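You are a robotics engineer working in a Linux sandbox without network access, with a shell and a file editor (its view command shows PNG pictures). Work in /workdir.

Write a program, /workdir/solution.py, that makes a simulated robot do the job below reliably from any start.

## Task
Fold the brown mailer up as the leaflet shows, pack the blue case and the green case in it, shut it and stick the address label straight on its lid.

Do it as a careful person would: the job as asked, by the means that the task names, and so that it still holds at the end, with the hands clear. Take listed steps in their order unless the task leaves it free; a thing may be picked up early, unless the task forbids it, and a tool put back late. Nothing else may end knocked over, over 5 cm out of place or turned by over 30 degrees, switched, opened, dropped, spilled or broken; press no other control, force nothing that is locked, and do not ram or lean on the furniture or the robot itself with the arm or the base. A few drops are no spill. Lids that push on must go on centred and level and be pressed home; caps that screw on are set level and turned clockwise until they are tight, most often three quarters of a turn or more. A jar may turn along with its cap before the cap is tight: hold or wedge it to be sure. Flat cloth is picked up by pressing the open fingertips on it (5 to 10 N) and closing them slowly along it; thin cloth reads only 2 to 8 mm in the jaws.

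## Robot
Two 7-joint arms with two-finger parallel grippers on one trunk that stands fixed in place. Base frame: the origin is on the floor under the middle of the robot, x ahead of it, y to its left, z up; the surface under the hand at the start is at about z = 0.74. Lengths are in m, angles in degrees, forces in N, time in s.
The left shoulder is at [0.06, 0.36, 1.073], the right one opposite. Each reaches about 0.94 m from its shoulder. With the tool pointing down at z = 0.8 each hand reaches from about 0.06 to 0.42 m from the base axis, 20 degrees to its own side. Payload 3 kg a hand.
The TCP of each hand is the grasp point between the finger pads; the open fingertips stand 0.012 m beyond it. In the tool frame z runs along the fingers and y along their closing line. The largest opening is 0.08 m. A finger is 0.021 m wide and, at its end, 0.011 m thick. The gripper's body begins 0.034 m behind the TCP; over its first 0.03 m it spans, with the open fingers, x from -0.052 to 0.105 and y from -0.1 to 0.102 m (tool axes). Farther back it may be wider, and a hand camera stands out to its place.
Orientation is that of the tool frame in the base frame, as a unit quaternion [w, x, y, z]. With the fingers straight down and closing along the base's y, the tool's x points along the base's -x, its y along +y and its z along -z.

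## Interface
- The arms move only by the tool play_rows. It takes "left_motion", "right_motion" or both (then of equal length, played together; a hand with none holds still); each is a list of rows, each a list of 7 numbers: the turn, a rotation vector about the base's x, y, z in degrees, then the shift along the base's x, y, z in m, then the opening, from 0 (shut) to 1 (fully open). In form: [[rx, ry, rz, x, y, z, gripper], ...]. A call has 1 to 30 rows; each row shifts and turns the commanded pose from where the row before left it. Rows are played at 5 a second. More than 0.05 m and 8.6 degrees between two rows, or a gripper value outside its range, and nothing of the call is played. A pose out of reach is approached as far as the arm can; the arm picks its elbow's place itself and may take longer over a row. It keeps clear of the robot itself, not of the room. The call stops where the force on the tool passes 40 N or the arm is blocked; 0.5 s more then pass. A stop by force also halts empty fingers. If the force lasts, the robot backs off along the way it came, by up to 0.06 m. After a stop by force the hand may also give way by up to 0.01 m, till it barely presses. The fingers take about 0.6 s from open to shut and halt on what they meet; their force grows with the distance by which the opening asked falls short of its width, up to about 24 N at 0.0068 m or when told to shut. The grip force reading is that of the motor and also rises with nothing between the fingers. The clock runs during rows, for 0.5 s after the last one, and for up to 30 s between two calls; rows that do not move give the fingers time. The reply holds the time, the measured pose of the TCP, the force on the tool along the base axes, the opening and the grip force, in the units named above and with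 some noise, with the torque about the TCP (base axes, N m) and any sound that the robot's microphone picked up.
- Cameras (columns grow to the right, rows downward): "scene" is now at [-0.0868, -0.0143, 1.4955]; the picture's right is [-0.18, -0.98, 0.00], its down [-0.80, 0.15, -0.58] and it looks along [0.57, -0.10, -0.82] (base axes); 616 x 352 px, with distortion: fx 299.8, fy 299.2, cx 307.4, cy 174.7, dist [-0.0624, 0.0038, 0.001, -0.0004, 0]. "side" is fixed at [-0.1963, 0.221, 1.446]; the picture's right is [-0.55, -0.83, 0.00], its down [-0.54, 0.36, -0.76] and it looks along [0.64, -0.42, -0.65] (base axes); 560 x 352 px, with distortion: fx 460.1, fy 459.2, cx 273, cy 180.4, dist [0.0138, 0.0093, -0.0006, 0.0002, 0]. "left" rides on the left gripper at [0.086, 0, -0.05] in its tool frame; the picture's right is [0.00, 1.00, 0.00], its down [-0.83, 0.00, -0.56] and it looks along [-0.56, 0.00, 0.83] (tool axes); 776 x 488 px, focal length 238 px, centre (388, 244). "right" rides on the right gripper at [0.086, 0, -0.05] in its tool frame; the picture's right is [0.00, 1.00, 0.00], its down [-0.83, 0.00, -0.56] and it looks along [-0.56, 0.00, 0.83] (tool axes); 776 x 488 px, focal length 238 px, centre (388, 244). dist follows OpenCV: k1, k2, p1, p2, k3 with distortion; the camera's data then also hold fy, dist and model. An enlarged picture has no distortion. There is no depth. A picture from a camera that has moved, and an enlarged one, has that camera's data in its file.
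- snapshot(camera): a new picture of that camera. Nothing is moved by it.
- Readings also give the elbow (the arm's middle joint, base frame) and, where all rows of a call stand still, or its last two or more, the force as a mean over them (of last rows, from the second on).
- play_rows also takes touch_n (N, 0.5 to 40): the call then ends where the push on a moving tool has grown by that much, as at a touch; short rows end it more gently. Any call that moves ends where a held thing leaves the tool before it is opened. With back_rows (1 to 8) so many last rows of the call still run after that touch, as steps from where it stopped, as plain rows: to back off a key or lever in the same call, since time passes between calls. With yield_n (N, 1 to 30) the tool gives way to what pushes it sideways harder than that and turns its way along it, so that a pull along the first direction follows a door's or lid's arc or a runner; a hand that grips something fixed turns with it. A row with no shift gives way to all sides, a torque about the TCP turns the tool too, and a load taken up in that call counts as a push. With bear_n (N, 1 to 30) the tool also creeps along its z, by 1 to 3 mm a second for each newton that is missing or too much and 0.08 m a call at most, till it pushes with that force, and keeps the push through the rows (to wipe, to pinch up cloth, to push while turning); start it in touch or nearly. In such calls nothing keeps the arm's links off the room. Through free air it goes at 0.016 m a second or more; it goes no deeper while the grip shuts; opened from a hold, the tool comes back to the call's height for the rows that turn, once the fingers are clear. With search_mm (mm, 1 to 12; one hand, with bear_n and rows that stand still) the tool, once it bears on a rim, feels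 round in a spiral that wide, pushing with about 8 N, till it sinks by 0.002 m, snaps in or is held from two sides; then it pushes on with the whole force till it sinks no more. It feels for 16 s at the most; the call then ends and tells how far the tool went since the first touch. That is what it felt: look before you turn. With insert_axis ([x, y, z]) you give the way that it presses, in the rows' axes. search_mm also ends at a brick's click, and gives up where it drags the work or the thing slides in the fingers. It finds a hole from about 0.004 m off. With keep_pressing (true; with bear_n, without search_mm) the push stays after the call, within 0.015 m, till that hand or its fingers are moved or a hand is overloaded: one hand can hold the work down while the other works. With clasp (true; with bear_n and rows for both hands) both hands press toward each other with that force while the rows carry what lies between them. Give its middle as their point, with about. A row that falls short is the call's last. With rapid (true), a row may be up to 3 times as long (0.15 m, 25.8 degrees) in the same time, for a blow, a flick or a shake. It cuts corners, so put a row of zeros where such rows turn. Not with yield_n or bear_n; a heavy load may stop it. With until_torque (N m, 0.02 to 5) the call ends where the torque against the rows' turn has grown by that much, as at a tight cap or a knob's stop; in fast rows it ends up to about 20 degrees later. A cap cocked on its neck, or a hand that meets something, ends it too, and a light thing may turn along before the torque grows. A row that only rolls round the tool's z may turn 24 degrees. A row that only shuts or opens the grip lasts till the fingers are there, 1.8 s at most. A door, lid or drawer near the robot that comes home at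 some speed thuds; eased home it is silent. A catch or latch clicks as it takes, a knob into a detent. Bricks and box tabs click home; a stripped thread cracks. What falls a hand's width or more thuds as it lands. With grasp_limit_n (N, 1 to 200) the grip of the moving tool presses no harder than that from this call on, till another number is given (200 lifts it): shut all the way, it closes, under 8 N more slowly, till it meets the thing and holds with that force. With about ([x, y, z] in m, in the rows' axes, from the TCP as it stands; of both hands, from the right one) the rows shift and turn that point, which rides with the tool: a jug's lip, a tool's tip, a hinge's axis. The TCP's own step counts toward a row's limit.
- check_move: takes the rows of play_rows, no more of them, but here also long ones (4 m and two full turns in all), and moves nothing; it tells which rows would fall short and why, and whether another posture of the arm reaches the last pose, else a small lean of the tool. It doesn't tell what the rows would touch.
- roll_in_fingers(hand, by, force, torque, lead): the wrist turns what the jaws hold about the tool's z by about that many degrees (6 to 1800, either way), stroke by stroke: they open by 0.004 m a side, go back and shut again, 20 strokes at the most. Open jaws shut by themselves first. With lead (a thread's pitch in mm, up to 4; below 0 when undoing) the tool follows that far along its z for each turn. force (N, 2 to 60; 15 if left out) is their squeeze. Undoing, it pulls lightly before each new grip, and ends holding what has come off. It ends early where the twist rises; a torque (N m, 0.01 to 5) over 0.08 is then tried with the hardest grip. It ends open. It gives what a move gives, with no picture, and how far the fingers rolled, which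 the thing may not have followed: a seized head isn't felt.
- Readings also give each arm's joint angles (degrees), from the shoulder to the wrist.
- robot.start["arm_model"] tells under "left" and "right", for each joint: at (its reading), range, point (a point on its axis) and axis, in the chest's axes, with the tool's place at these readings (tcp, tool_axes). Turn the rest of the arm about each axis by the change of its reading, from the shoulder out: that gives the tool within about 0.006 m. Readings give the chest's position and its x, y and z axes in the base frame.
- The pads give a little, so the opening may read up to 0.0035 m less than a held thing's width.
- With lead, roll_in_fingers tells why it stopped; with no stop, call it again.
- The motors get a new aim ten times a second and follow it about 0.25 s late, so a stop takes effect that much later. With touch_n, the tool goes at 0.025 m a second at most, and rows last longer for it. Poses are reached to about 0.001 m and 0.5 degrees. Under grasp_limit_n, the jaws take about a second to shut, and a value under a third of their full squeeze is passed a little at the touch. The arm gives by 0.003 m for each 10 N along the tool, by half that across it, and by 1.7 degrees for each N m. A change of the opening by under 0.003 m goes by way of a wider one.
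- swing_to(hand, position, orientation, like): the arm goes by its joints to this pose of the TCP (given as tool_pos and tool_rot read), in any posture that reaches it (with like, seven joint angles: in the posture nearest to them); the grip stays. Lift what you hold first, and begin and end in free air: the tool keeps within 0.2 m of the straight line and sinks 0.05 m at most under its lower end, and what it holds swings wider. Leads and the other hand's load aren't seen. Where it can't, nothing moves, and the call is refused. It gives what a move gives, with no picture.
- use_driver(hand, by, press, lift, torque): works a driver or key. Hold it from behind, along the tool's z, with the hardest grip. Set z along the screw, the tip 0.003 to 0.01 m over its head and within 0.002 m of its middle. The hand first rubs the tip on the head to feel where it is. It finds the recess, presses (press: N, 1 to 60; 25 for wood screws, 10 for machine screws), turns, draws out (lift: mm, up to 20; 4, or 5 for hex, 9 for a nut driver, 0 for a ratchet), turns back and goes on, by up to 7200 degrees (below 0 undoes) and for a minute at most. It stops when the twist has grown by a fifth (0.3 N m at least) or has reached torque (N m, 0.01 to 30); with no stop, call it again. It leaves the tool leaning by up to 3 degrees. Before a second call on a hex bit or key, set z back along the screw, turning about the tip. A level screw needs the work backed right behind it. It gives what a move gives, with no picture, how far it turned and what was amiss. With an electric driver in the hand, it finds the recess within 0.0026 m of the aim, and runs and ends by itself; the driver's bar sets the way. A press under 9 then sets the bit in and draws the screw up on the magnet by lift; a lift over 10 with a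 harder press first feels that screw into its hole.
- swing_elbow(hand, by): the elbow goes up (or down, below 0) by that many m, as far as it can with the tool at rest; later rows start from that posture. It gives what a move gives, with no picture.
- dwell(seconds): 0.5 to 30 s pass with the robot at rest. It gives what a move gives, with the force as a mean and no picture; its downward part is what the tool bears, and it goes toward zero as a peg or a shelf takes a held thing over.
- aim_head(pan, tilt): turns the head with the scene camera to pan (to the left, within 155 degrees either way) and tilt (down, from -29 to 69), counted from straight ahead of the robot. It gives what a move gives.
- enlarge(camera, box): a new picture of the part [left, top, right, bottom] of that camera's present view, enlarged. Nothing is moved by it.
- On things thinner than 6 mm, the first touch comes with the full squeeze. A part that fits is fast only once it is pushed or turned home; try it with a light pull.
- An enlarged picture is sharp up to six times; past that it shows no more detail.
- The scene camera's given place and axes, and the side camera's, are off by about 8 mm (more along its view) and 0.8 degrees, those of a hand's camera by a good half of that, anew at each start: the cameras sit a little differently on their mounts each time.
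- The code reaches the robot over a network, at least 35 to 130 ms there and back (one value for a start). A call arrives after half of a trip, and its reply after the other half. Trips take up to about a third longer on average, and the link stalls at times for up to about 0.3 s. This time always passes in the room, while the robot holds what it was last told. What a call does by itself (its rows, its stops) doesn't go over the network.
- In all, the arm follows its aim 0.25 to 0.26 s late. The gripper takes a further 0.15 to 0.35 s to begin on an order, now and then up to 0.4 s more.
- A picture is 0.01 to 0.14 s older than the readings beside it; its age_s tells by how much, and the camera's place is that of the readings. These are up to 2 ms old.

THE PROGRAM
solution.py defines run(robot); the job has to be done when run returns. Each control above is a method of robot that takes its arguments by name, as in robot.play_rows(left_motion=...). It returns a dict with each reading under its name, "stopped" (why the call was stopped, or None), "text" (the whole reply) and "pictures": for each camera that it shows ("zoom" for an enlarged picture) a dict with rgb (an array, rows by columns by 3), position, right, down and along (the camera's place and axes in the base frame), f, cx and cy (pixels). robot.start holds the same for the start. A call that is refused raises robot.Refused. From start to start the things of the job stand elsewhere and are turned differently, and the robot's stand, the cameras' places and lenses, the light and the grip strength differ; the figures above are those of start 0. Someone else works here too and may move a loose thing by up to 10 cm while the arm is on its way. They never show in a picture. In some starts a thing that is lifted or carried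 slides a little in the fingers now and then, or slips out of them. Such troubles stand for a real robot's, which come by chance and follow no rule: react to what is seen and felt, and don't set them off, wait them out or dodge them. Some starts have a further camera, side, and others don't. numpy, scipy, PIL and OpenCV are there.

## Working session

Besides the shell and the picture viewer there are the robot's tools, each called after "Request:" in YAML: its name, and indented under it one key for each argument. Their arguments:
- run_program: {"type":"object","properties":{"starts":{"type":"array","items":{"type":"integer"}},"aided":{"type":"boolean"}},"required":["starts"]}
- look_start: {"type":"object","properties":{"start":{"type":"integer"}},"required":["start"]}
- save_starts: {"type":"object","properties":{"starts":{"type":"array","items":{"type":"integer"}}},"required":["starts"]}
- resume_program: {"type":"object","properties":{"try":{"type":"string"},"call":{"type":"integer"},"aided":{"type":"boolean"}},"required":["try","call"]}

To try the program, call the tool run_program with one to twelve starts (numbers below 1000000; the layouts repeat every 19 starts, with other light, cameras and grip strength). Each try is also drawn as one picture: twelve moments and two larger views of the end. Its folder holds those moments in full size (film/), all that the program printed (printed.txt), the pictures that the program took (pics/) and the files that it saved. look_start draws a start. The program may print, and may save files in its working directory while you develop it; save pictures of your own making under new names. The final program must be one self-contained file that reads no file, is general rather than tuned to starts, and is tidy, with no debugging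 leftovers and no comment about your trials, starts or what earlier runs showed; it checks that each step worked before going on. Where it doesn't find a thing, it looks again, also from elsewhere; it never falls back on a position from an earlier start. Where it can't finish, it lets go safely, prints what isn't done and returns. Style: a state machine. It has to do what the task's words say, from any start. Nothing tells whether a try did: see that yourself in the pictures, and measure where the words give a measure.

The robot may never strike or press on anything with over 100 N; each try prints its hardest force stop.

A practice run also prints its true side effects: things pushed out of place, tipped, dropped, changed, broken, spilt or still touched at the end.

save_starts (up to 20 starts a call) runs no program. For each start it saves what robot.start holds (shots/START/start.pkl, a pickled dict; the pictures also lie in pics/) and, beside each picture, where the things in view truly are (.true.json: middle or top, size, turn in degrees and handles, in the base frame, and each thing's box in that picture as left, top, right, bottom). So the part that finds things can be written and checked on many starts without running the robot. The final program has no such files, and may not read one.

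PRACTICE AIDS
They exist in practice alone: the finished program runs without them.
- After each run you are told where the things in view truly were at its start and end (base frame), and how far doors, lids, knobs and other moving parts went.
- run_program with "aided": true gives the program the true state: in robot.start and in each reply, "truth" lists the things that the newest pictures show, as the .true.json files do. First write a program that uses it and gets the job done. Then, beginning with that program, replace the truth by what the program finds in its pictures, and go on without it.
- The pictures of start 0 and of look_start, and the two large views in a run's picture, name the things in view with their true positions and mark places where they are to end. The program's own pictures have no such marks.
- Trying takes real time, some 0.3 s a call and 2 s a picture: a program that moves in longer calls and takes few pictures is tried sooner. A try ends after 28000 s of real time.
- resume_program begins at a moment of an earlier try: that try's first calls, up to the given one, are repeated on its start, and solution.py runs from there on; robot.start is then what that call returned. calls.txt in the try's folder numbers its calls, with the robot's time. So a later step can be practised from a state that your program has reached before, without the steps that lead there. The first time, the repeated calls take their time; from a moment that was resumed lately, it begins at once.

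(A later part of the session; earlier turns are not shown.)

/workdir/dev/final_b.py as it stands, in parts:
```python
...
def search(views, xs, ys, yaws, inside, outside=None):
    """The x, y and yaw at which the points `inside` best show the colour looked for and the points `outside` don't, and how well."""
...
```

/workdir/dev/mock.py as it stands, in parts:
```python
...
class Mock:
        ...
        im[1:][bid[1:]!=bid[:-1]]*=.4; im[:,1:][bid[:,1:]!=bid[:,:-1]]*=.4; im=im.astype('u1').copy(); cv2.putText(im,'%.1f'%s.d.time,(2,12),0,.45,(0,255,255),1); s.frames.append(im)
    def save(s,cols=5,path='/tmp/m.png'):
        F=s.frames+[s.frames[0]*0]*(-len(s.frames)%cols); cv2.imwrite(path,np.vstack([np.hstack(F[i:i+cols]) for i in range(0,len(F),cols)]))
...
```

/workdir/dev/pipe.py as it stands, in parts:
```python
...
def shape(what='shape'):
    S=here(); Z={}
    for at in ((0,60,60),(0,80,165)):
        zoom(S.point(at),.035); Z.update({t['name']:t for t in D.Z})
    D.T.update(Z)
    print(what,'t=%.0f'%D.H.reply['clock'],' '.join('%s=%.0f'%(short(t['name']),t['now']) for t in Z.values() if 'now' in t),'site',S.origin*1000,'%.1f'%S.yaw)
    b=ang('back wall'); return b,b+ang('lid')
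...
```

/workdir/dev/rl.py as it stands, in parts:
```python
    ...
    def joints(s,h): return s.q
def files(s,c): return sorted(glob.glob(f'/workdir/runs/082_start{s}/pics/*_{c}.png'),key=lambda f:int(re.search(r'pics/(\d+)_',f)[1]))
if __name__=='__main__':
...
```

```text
truly, at the start (base frame, m): brown mailer middle [0.56, -0.1, 0.742], turned -161.0 degrees; case middle [0.498, 0.273, 0.748], turned 46.0 degrees; brown mailer inside top [0.562, -0.104, 0.743], turned -161.0 degrees; case middle [0.46, 0.135, 0.748], turned 155.0 degrees; address label middle [0.571, -0.422, 0.815], turned -104.0 degrees; guide pin middle [0.49, 0.365, 0.792], turned -90.0 degrees; guide pin middle [0.44, 0.365, 0.792], turned -90.0 degrees; brown mailer right lid wing middle [0.52, -0.269, 0.742], turned to -0.0 degrees (shut 90.0, open 0.0); brown mailer right back ear middle [0.49, -0.201, 0.742], turned to -0.0 degrees (shut 90.0, open 0.0); brown mailer lid middle [0.608, -0.239, 0.742], turned to -0.0 degrees (shut 90.0, open 0.0); brown mailer back wall middle [0.585, -0.17, 0.742], turned to -0.1 degrees (shut 90.0, open 0.0); brown mailer right outer wall middle [0.454, -0.136, 0.742], turned to -0.0 degrees (shut 90.0, open 0.0); brown mailer right wall top middle [0.423, -0.147, 0.742], turned to -0.0 degrees (shut 90.0, open 0.0); pin block middle [0.465, 0.365, 0.752], turned -90.0 degrees; brown mailer tuck flap middle [0.631, -0.305, 0.742], turned to 0.0 degrees (shut 90.0, open 0.0); brown mailer right inner wall middle [0.393, -0.157, 0.742], turned to -0.0 degrees (shut 90.0, open 0.0)
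truly, at the end (base frame, m): brown mailer middle [0.495, -0.042, 0.741], turned -87.0 degrees; case middle [0.494, -0.041, 0.751], turned 92.0 degrees; brown mailer inside top [0.499, -0.042, 0.743], turned -87.0 degrees; case middle [0.496, -0.043, 0.767], turned 92.0 degrees; address label middle [0.494, -0.063, 0.799], turned -87.0 degrees; guide pin middle [0.44, 0.365, 0.792], turned -90.0 degrees; guide pin middle [0.49, 0.365, 0.792], turned -90.0 degrees; pin block middle [0.465, 0.365, 0.752], turned -90.0 degrees; small black plate middle [0.605, 0.375, 0.76], turned -90.0 degrees; brown mailer right wall top middle [0.499, -0.122, 0.799], turned to 91.3 degrees (shut 90.0, open 0.0); label feeder middle [0.619, -0.434, 0.777], turned -104.0 degrees; brown mailer right front ear middle [0.471, -0.124, 0.771], turned to 89.3 degrees (shut 90.0, open 0.0); small black plate middle [0.605, 0.455, 0.76], turned -90.0 degrees; ribbed rest middle [0.605, 0.415, 0.748], turned -90.0 degrees; brown mailer right outer wall middle [0.499, -0.126, 0.771], turned to 89.5 degrees (shut 90.0, open 0.0); nest tray middle [0.465, 0.54, 0.757], turned -90.0 degrees
truly, parts that move: brown mailer right lid wing turns from 90 (shut) to 0 (open) degrees: -0 at the start, -0 to -0 on the way, -0 at the end; brown mailer right back ear turns from 90 (shut) to 0 (open) degrees: -0 at the start, -0 to -0 on the way, -0 at the end; brown mailer lid turns from 90 (shut) to 0 (open) degrees: -0 at the start, -0 to -0 on the way, -0 at the end; brown mailer back wall turns from 90 (shut) to 0 (open) degrees: -0.1 at the start, -0.1 to -0.1 on the way, -0.1 at the end; brown mailer right outer wall turns from 90 (shut) to 0 (open) degrees: -0 at the start, -0 to -0 on the way,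 -0 at the end; brown mailer right wall top turns from 90 (shut) to 0 (open) degrees: -0 at the start, -0 to -0 on the way, -0 at the end; brown mailer tuck flap turns from 90 (shut) to 0 (open) degrees: 0 at the start, 0 to 0 on the way, 0 at the end; brown mailer right inner wall turns from 90 (shut) to 0 (open) degrees: -0 at the start, -0 to -0 on the way, -0 at the end
The mailer is folded, packed, shut and labelled.

start 155: the program ran to its end; ended at 1145 s after 856 calls; force stops 2, the hardest at 40 N; side effects: none; picture: runs/085_start155/film.png
truly, at the start (base frame, m): brown mailer middle [0.594, -0.087, 0.742], turned 84.0 degrees; case middle [0.479, 0.205, 0.748], turned 64.0 degrees; brown mailer inside top [0.59, -0.087, 0.743], turned 84.0 degrees; case middle [0.621, 0.231, 0.748], turned -119.0 degrees; address label middle [0.498, -0.437, 0.815], turned -54.0 degrees; label feeder middle [0.538, -0.407, 0.777], turned -54.0 degrees; brown mailer left inner wall middle [0.576, -0.263, 0.742], turned to -0.0 degrees (shut 90.0, open 0.0); brown mailer left wall top middle [0.58, -0.231, 0.742], turned to -0.0 degrees (shut 90.0, open 0.0); brown mailer left outer wall middle [0.583, -0.199, 0.742], turned to -0.0 degrees (shut 90.0, open 0.0); brown mailer left front ear middle [0.657, -0.194, 0.742], turned to -0.0 degrees (shut 90.0, open 0.0); leaflet middle [0.816, -0.173, 0.873], turned -103.0 degrees; brown mailer left back ear middle [0.512, -0.179, 0.742], turned to 0.0 degrees (shut 90.0, open 0.0); brown mailer right inner wall middle [0.612, 0.088, 0.742], turned to -0.0 degrees (shut 90.0, open 0.0); small black plate middle [0.555, 0.375, 0.76], turned -90.0 degrees; brown mailer front wall middle [0.668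, -0.095, 0.742], turned to -0.0 degrees (shut 90.0, open 0.0); brown mailer right wall top middle [0.609, 0.057, 0.742], turned to -0.0 degrees (shut 90.0, open 0.0)
truly, at the end (base frame, m): brown mailer middle [0.482, -0.056, 0.741], turned -84.0 degrees; case middle [0.481, -0.056, 0.751], turned 95.0 degrees; brown mailer inside top [0.486, -0.056, 0.743], turned -84.0 degrees; case middle [0.481, -0.055, 0.767], turned -85.0 degrees; address label middle [0.483, -0.074, 0.799], turned -85.0 degrees; guide pin middle [0.44, 0.365, 0.792], turned -90.0 degrees; guide pin middle [0.39, 0.365, 0.792], turned -90.0 degrees; pin block middle [0.415, 0.365, 0.752], turned -90.0 degrees; label feeder middle [0.538, -0.407, 0.777], turned -54.0 degrees; small black plate middle [0.555, 0.375, 0.76], turned -90.0 degrees; brown mailer right wall top middle [0.49, -0.136, 0.799], turned to 92.6 degrees (shut 90.0, open 0.0); small black plate middle [0.555, 0.455, 0.76], turned -90.0 degrees; ribbed rest middle [0.555, 0.415, 0.748], turned -90.0 degrees; brown mailer right front ear middle [0.462, -0.139, 0.771], turned to 89.3 degrees (shut 90.0, open 0.0); brown mailer right outer wall middle [0.491, -0.139, 0.771], turned to 89.5 degrees (shut 90.0, open 0.0); brown mailer right inner wall middle [0.49, -0.132, 0.771], turned to 86.7 degrees (shut 90.0, open 0.0)
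truly, parts that move: brown mailer left inner wall turns from 90 (shut) to 0 (open) degrees: -0 at the start, -0 to -0 on the way, -0 at the end; brown mailer left wall top turns from 90 (shut) to 0 (open) degrees: -0 at the start, -0 to -0 on the way, -0 at the end; brown mailer left outer wall turns from 90 (shut) to 0 (open) degrees: -0 at the start, -0 to -0 on the way, -0 at the end; brown mailer left front ear turns from 90 (shut) to 0 (open) degrees: -0 at the start, -0 to -0 on the way, 0 at the end; brown mailer left back ear turns from 90 (shut) to 0 (open) degrees: 0 at the start, 0 to 0 on the way, 0 at the end; brown mailer right inner wall turns from 90 (shut) to 0 (open) degrees: -0 at the start, -0 to -0 on the way, -0 at the end; brown mailer front wall turns from 90 (shut) to 0 (open) degrees: -0 at the start, -0 to -0 on the way, -0 at the end; brown mailer right wall top turns from 90 (shut) to 0 (open) degrees: -0 at the start, -0 to -0 on the way, -0 at the end
Trouble packing the cases: the case is not between the fingers
The mailer is folded, packed, shut and labelled.

start 156: the program ran to its end; ended at 1098 s after 860 calls; force stops 0; side effects: none; picture: runs/085_start156/film.png
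truly, at the start (base frame, m): brown mailer middle [0.342, -0.054, 0.741], turned -113.0 degrees; case middle [0.504, 0.094, 0.748], turned 81.0 degrees; brown mailer inside top [0.346, -0.055, 0.743], turned -113.0 degrees; case middle [0.417, 0.22, 0.748], turned -35.0 degrees; address label middle [0.513, -0.34, 0.815], turned -90.0 degrees; label feeder middle [0.563, -0.34, 0.777], turned -90.0 degrees; brown mailer right lid wing middle [0.442, -0.196, 0.741], turned to 0.0 degrees (shut 90.0, open 0.0); brown mailer tuck flap middle [0.542, -0.138, 0.741], turned to -0.0 degrees (shut 90.0, open 0.0); brown mailer lid middle [0.478, -0.111, 0.741], turned to -0.0 degrees (shut 90.0, open 0.0); leaflet middle [0.777, -0.147, 0.873], turned -93.0 degrees; brown mailer right back ear middle [0.371, -0.174, 0.741], turned to 0.0 degrees (shut 90.0, open 0.0); brown mailer back wall middle [0.411, -0.083, 0.741], turned to -0.0 degrees (shut 90.0, open 0.0); brown mailer left lid wing middle [0.514, -0.025, 0.741], turned to 0.0 degrees (shut 90.0, open 0.0); brown mailer right outer wall middle [0.299, -0.158, 0.741], turned to -0.0 degrees (shut 90.0, open 0.0); brown mailer right wall top middle [0.286, -0.187, 0.741], turned to -0.0 degrees (shut 90.0, open 0.0); brown mailer right inner wall middle [0.274, -0.217, 0.741], turned to -0.0 degrees (shut 90.0, open 0.0)
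truly, at the end (base frame, m): brown mailer middle [0.47, -0.041, 0.741], turned -85.0 degrees; case middle [0.471, -0.041, 0.751], turned 94.0 degrees; brown mailer inside top [0.474, -0.04, 0.743], turned -85.0 degrees; case middle [0.47, -0.043, 0.767], turned -86.0 degrees; address label middle [0.466, -0.062, 0.799], turned -86.0 degrees; guide pin middle [0.34, 0.365, 0.792], turned -90.0 degrees; small black plate middle [0.455, 0.375, 0.76], turned -90.0 degrees; guide pin middle [0.29, 0.365, 0.792], turned -90.0 degrees; label feeder middle [0.563, -0.339, 0.777], turned -90.0 degrees; small black plate middle [0.455, 0.455, 0.76], turned -90.0 degrees; ribbed rest middle [0.455, 0.415, 0.748], turned -90.0 degrees; pin block middle [0.315, 0.365, 0.752], turned -90.0 degrees; brown mailer right wall top middle [0.476, -0.121, 0.799], turned to 91.8 degrees (shut 90.0, open 0.0); gripper head middle [0.555, 0.545, 0.793], turned -90.0 degrees; brown mailer right front ear middle [0.448, -0.123, 0.771], turned to 89.3 degrees (shut 90.0, open 0.0); brown mailer right outer wall middle [0.477, -0.124, 0.771], turned to 89.5 degrees (shut 90.0, open 0.0)
truly, parts that move: brown mailer right lid wing turns from 90 (shut) to 0 (open) degrees: 0 at the start, 0 to 0 on the way, 0 at the end; brown mailer tuck flap turns from 90 (shut) to 0 (open) degrees: -0 at the start, -0 to -0 on the way, -0 at the end; brown mailer lid turns from 90 (shut) to 0 (open) degrees: -0 at the start, -0 to -0 on the way, -0 at the end; brown mailer right back ear turns from 90 (shut) to 0 (open) degrees: 0 at the start, 0 to 0 on the way, 0 at the end; brown mailer back wall turns from 90 (shut) to 0 (open) degrees: -0 at the start, -0 to -0 on the way, -0 at the end; brown mailer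 left lid wing turns from 90 (shut) to 0 (open) degrees: 0 at the start, 0 to 0 on the way, 0 at the end; brown mailer right outer wall turns from 90 (shut) to 0 (open) degrees: -0 at the start, -0 to -0 on the way, -0 at the end; brown mailer right wall top turns from 90 (shut) to 0 (open) degrees: -0 at the start, -0 to 0.1 on the way, 0.1 at the end
Trouble sticking the label on: the label is not in sight
The mailer is folded, packed, shut and labelled.

start 157: the program ran to its end; ended at 1121 s after 854 calls; force stops 2, the hardest at 40 N; side effects: none; picture: runs/085_start157/film.png
truly, at the start (base frame, m): brown mailer middle [0.398, -0.176, 0.741], turned -92.0 degrees; case middle [0.599, 0.186, 0.748], turned -107.0 degrees; brown mailer inside top [0.402, -0.176, 0.743], turned -92.0 degrees; case middle [0.582, 0.045, 0.748], turned 56.0 degrees; address label middle [0.416, -0.479, 0.815], turned -68.0 degrees; label feeder middle [0.463, -0.461, 0.777], turned -68.0 degrees; brown mailer right inner wall middle [0.392, -0.352, 0.741], turned to -0.0 degrees (shut 90.0, open 0.0); brown mailer right wall top middle [0.393, -0.321, 0.741], turned to -0.0 degrees (shut 90.0, open 0.0); brown mailer right outer wall middle [0.395, -0.288, 0.741], turned to -0.0 degrees (shut 90.0, open 0.0); brown mailer right back ear middle [0.468, -0.278, 0.741], turned to 0.0 degrees (shut 90.0, open 0.0); brown mailer right front ear middle [0.322, -0.273, 0.741], turned to -0.0 degrees (shut 90.0, open 0.0); brown mailer right lid wing middle [0.542, -0.274, 0.741], turned to 0.0 degrees (shut 90.0, open 0.0); brown mailer back wall middle [0.473, -0.178, 0.741], turned to -0.0 degrees (shut 90.0, open 0.0); brown mailer front wall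 middle [0.324, -0.173, 0.741], turned to -0.0 degrees (shut 90.0, open 0.0); brown mailer lid middle [0.546, -0.181, 0.741], turned to -0.0 degrees (shut 90.0, open 0.0); guide pin middle [0.44, 0.315, 0.792], turned -90.0 degrees
truly, at the end (base frame, m): brown mailer middle [0.493, -0.11, 0.741], turned -85.0 degrees; case middle [0.491, -0.111, 0.751], turned -84.0 degrees; brown mailer inside top [0.497, -0.11, 0.743], turned -85.0 degrees; case middle [0.495, -0.111, 0.767], turned 96.0 degrees; address label middle [0.493, -0.127, 0.799], turned -84.0 degrees; guide pin middle [0.44, 0.315, 0.792], turned -90.0 degrees; guide pin middle [0.39, 0.315, 0.792], turned -90.0 degrees; pin block middle [0.415, 0.315, 0.752], turned -90.0 degrees; label feeder middle [0.463, -0.461, 0.777], turned -68.0 degrees; brown mailer right wall top middle [0.5, -0.19, 0.799], turned to 91.3 degrees (shut 90.0, open 0.0); small black plate middle [0.555, 0.325, 0.76], turned -90.0 degrees; brown mailer right front ear middle [0.471, -0.193, 0.771], turned to 89.3 degrees (shut 90.0, open 0.0); small black plate middle [0.555, 0.405, 0.76], turned -90.0 degrees; brown mailer right outer wall middle [0.501, -0.193, 0.771], turned to 89.5 degrees (shut 90.0, open 0.0); brown mailer right lid wing middle [0.501, -0.18, 0.776], turned to 94.7 degrees (shut 90.0, open 0.0); brown mailer right inner wall middle [0.5, -0.186, 0.771], turned to 88.0 degrees (shut 90.0, open 0.0)
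truly, parts that move: brown mailer right inner wall turns from 90 (shut) to 0 (open) degrees: -0 at the start, -0 to -0 on the way, -0 at the end; brown mailer right wall top turns from 90 (shut) to 0 (open) degrees: -0 at the start, -0 to -0 on the way, -0 at the end; brown mailer right outer wall turns from 90 (shut) to 0 (open) degrees: -0 at the start, -0 to -0 on the way, 0 at the end; brown mailer right back ear turns from 90 (shut) to 0 (open) degrees: 0 at the start, 0 to 0 on the way, 0 at the end; brown mailer right front ear turns from 90 (shut) to 0 (open) degrees: -0 at the start, -0 to -0 on the way, -0 at the end; brown mailer right lid wing turns from 90 (shut) to 0 (open) degrees: 0 at the start, 0 to 0 on the way, 0 at the end; brown mailer back wall turns from 90 (shut) to 0 (open) degrees: -0 at the start, -0 to -0 on the way, 0 at the end; brown mailer front wall turns from 90 (shut) to 0 (open) degrees: -0 at the start, -0 to -0 on the way, -0 at the end
Trouble clearing the cases off the work place: the left hand was stopped: stopped in row 3 (left hand): the held thing left the tool; the commanded pose is now the measured one
The mailer is folded, packed, shut and labelled.

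start 158: the program ran to its end; ended at 1068 s after 788 calls; force stops 0; side effects: none; picture: runs/085_start158/film.png
truly, at the start (base frame, m): brown mailer middle [0.631, -0.062, 0.742], turned -117.0 degrees; case middle [0.731, 0.275, 0.748], turned 156.0 degrees; brown mailer inside top [0.635, -0.064, 0.743], turned -117.0 degrees; case middle [0.781, 0.133, 0.748], turned -16.0 degrees; address label middle [0.797, -0.39, 0.815], turned -119.0 degrees; brown mailer right wall top middle [0.566, -0.192, 0.742], turned to -0.0 degrees (shut 90.0, open 0.0); brown mailer right inner wall middle [0.551, -0.22, 0.742], turned to -0.0 degrees (shut 90.0, open 0.0); brown mailer right outer wall middle [0.58, -0.163, 0.742], turned to -0.0 degrees (shut 90.0, open 0.0); guide pin middle [0.59, 0.365, 0.792], turned -90.0 degrees; brown mailer right back ear middle [0.651, -0.184, 0.742], turned to -0.0 degrees (shut 90.0, open 0.0); brown mailer right front ear middle [0.521, -0.118, 0.742], turned to -0.0 degrees (shut 90.0, open 0.0); guide pin middle [0.64, 0.365, 0.792], turned -90.0 degrees; brown mailer right lid wing middle [0.72, -0.212, 0.742], turned to -0.0 degrees (shut 90.0, open 0.0); brown mailer back wall middle [0.698, -0.096, 0.742], turned to -0.1 degrees (shut 90.0, open 0.0); brown mailer front wall middle [0.565, -0.029, 0.742], turned to -0.0 degrees (shut 90.0, open 0.0); pin block middle [0.615, 0.365, 0.752], turned -90.0 degrees
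truly, at the end (base frame, m): brown mailer middle [0.566, -0.061, 0.741], turned -89.0 degrees; case middle [0.57, -0.059, 0.751], turned 92.0 degrees; brown mailer inside top [0.57, -0.061, 0.743], turned -89.0 degrees; case middle [0.569, -0.061, 0.767], turned -88.0 degrees; address label middle [0.562, -0.079, 0.799], turned -89.0 degrees; guide pin middle [0.59, 0.365, 0.792], turned -90.0 degrees; guide pin middle [0.64, 0.365, 0.792], turned -90.0 degrees; pin block middle [0.615, 0.365, 0.752], turned -90.0 degrees; brown mailer right wall top middle [0.568, -0.141, 0.799], turned to 91.4 degrees (shut 90.0, open 0.0); brown mailer right front ear middle [0.539, -0.141, 0.771], turned to 89.3 degrees (shut 90.0, open 0.0); brown mailer right outer wall middle [0.568, -0.144, 0.771], turned to 89.5 degrees (shut 90.0, open 0.0); brown mailer right inner wall middle [0.568, -0.137, 0.771], turned to 87.9 degrees (shut 90.0, open 0.0); brown mailer right lid wing middle [0.569, -0.129, 0.777], turned to 101.1 degrees (shut 90.0, open 0.0); brown mailer right back ear middle [0.593, -0.14, 0.768], turned to 89.4 degrees (shut 90.0, open 0.0); nest tray middle [0.615, 0.54, 0.757], turned -90.0 degrees; brown mailer lid middle [0.566, -0.061, 0.797], turned to 91.7 degrees (shut 90.0, open 0.0)
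truly, parts that move: brown mailer right wall top turns from 90 (shut) to 0 (open) degrees: -0 at the start, -0 to -0 on the way, -0 at the end; brown mailer right inner wall turns from 90 (shut) to 0 (open) degrees: -0 at the start, -0 to -0 on the way, -0 at the end; brown mailer right outer wall turns from 90 (shut) to 0 (open) degrees: -0 at the start, -0 to -0 on the way, -0 at the end; brown mailer right back ear turns from 90 (shut) to 0 (open) degrees: -0 at the start, -0 to -0 on the way, -0 at the end; brown mailer right front ear turns from 90 (shut) to 0 (open) degrees: -0 at the start, -0 to -0 on the way, -0 at the end; brown mailer right lid wing turns from 90 (shut) to 0 (open) degrees: -0 at the start, -0 to -0 on the way, -0 at the end; brown mailer back wall turns from 90 (shut) to 0 (open) degrees: -0.1 at the start, -0.1 to -0.1 on the way, -0.1 at the end; brown mailer front wall turns from 90 (shut) to 0 (open) degrees: -0 at the start, -0 to -0 on the way, -0 at the end
Trouble peeling the label off: the label is not in sight
The mailer is folded, packed, shut and labelled.

start 159: the program ran to its end; ended at 1202 s after 881 calls; force stops 0; side effects: none; picture: runs/085_start159/film.png
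truly, at the start (base frame, m): brown mailer middle [0.716, -0.092, 0.742], turned 100.0 degrees; case middle [0.451, 0.064, 0.748], turned -42.0 degrees; brown mailer inside top [0.712, -0.092, 0.743], turned 100.0 degrees; case middle [0.566, 0.12, 0.748], turned 94.0 degrees; address label middle [0.434, -0.477, 0.815], turned -69.0 degrees; small black plate middle [0.605, 0.325, 0.76], turned -90.0 degrees; brown mailer right inner wall middle [0.684, 0.082, 0.742], turned to -0.0 degrees (shut 90.0, open 0.0); label feeder middle [0.48, -0.459, 0.777], turned -69.0 degrees; guide pin middle [0.49, 0.315, 0.792], turned -90.0 degrees; brown mailer right wall top middle [0.69, 0.051, 0.742], turned to -0.0 degrees (shut 90.0, open 0.0); ribbed rest middle [0.605, 0.365, 0.748], turned -90.0 degrees; brown mailer right outer wall middle [0.696, 0.019, 0.742], turned to -0.0 degrees (shut 90.0, open 0.0); small black plate middle [0.605, 0.405, 0.76], turned -90.0 degrees; guide pin middle [0.44, 0.315, 0.792], turned -90.0 degrees; brown mailer right back ear middle [0.626, -0.007, 0.742], turned to -0.0 degrees (shut 90.0, open 0.0); brown mailer left lid wing middle [0.587, -0.209, 0.742], turned to -0.0 degrees (shut 90.0, open 0.0)
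truly, at the end (base frame, m): brown mailer middle [0.479, -0.107, 0.741], turned -89.0 degrees; case middle [0.478, -0.106, 0.751], turned -89.0 degrees; brown mailer inside top [0.483, -0.107, 0.743], turned -89.0 degrees; case middle [0.479, -0.105, 0.767], turned 91.0 degrees; address label middle [0.475, -0.127, 0.799], turned -90.0 degrees; guide pin middle [0.44, 0.315, 0.792], turned -90.0 degrees; guide pin middle [0.49, 0.315, 0.792], turned -90.0 degrees; pin block middle [0.465, 0.315, 0.752], turned -90.0 degrees; brown mailer right wall top middle [0.48, -0.187, 0.799], turned to 91.2 degrees (shut 90.0, open 0.0); label feeder middle [0.48, -0.459, 0.777], turned -69.0 degrees; brown mailer right front ear middle [0.452, -0.187, 0.771], turned to 89.3 degrees (shut 90.0, open 0.0); brown mailer right outer wall middle [0.48, -0.19, 0.771], turned to 89.5 degrees (shut 90.0, open 0.0); brown mailer right lid wing middle [0.482, -0.177, 0.776], turned to 94.9 degrees (shut 90.0, open 0.0); brown mailer right inner wall middle [0.48, -0.183, 0.771], turned to 88.0 degrees (shut 90.0, open 0.0); brown mailer right back ear middle [0.506, -0.187, 0.768], turned to 89.4 degrees (shut 90.0, open 0.0); nest tray middle [0.465, 0.49, 0.757], turned -90.0 degrees
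truly, parts that move: brown mailer right inner wall turns from 90 (shut) to 0 (open) degrees: -0 at the start, -0 to -0 on the way, -0 at the end; brown mailer right wall top turns from 90 (shut) to 0 (open) degrees: -0 at the start, -0 to -0 on the way, -0 at the end; brown mailer right outer wall turns from 90 (shut) to 0 (open) degrees: -0 at the start, -0 to -0 on the way, -0 at the end; brown mailer right back ear turns from 90 (shut) to 0 (open) degrees: -0 at the start, -0 to -0 on the way, -0 at the end; brown mailer left lid wing turns from 90 (shut) to 0 (open) degrees: -0 at the start, -0 to -0 on the way, -0 at the end; brown mailer left back ear turns from 90 (shut) to 0 (open) degrees: 0 at the start, 0 to 0 on the way, 0 at the end; brown mailer left inner wall turns from 90 (shut) to 0 (open) degrees: -0 at the start, -0 to -0 on the way, -0 at the end; brown mailer tuck flap turns from 90 (shut) to 0 (open) degrees: 0 at the start, 0 to 0 on the way, 0 at the end
Trouble raising the front wall: the front wall stands at only 20 degrees
Trouble raising the tuck flap: the right hand was stopped: out of reach
Trouble raising the tuck flap: the right hand was stopped: out of reach
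Trouble packing the cases: the left hand was stopped: stopped in row 3 (left hand): the held thing left the tool; the commanded pose is now the measured one
The mailer is folded, packed, shut and labelled.
```

```bash
cd /workdir/runs; python - <<'EOF'
import glob,cv2,re,numpy as np
ims=[];ims2=[]
for s in range(148,160):
    F=sorted(glob.glob(f'085_start{s}/pics/*_zoom.png'),key=lambda f:int(re.search(r'pics/(\d+)_',f)[1]))
    im=cv2.imread(F[-1]); h,w=im.shape[:2]; im=im[int(h*.22):int(h*.88),int(w*.28):int(w*.72)]
    im=cv2.resize(im,(380,326),interpolation=cv2.INTER_CUBIC); cv2.putText(im,str(s),(5,20),0,.7,(0,255,255),2); ims.append(im)
    F=sorted(glob.glob(f'085_start{s}/pics/*_left.png'),key=lambda f:int(re.search(r'pics/(\d+)_',f)[1]))
cv2.imwrite('/tmp/m.png',np.vstack([np.hstack(ims[i:i+4]) for i in (0,4,8)]))
EOF
```

```text
(no output)
```

View /tmp/m.png

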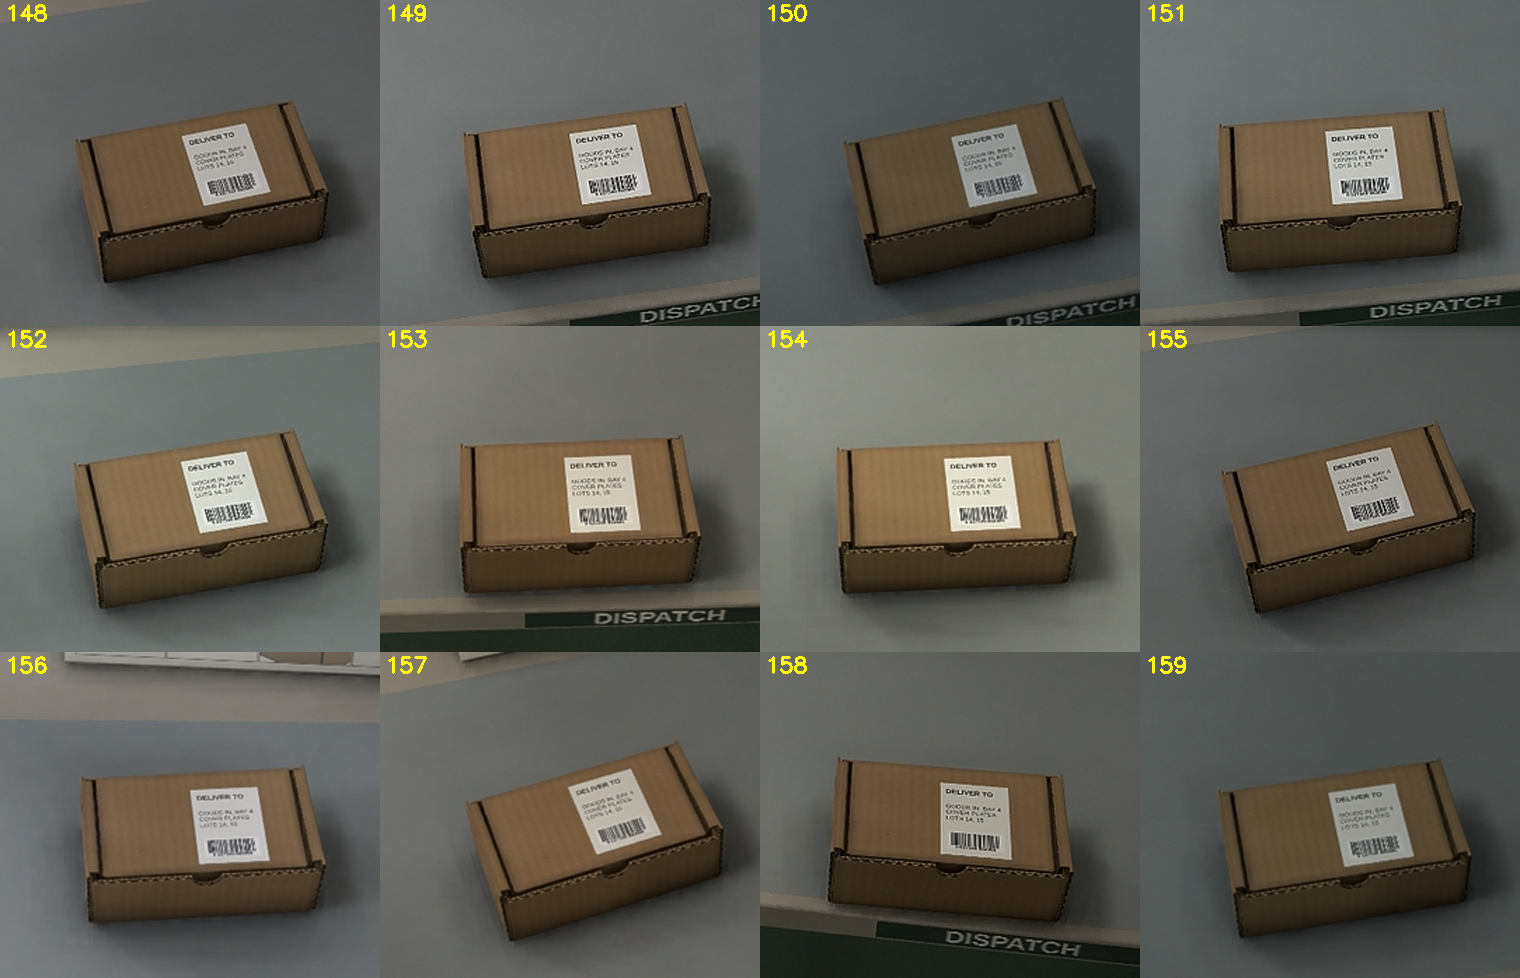

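```bash
cd /workdir; cmp solution.py dev/final_b.py && echo same
```

```text
same
```

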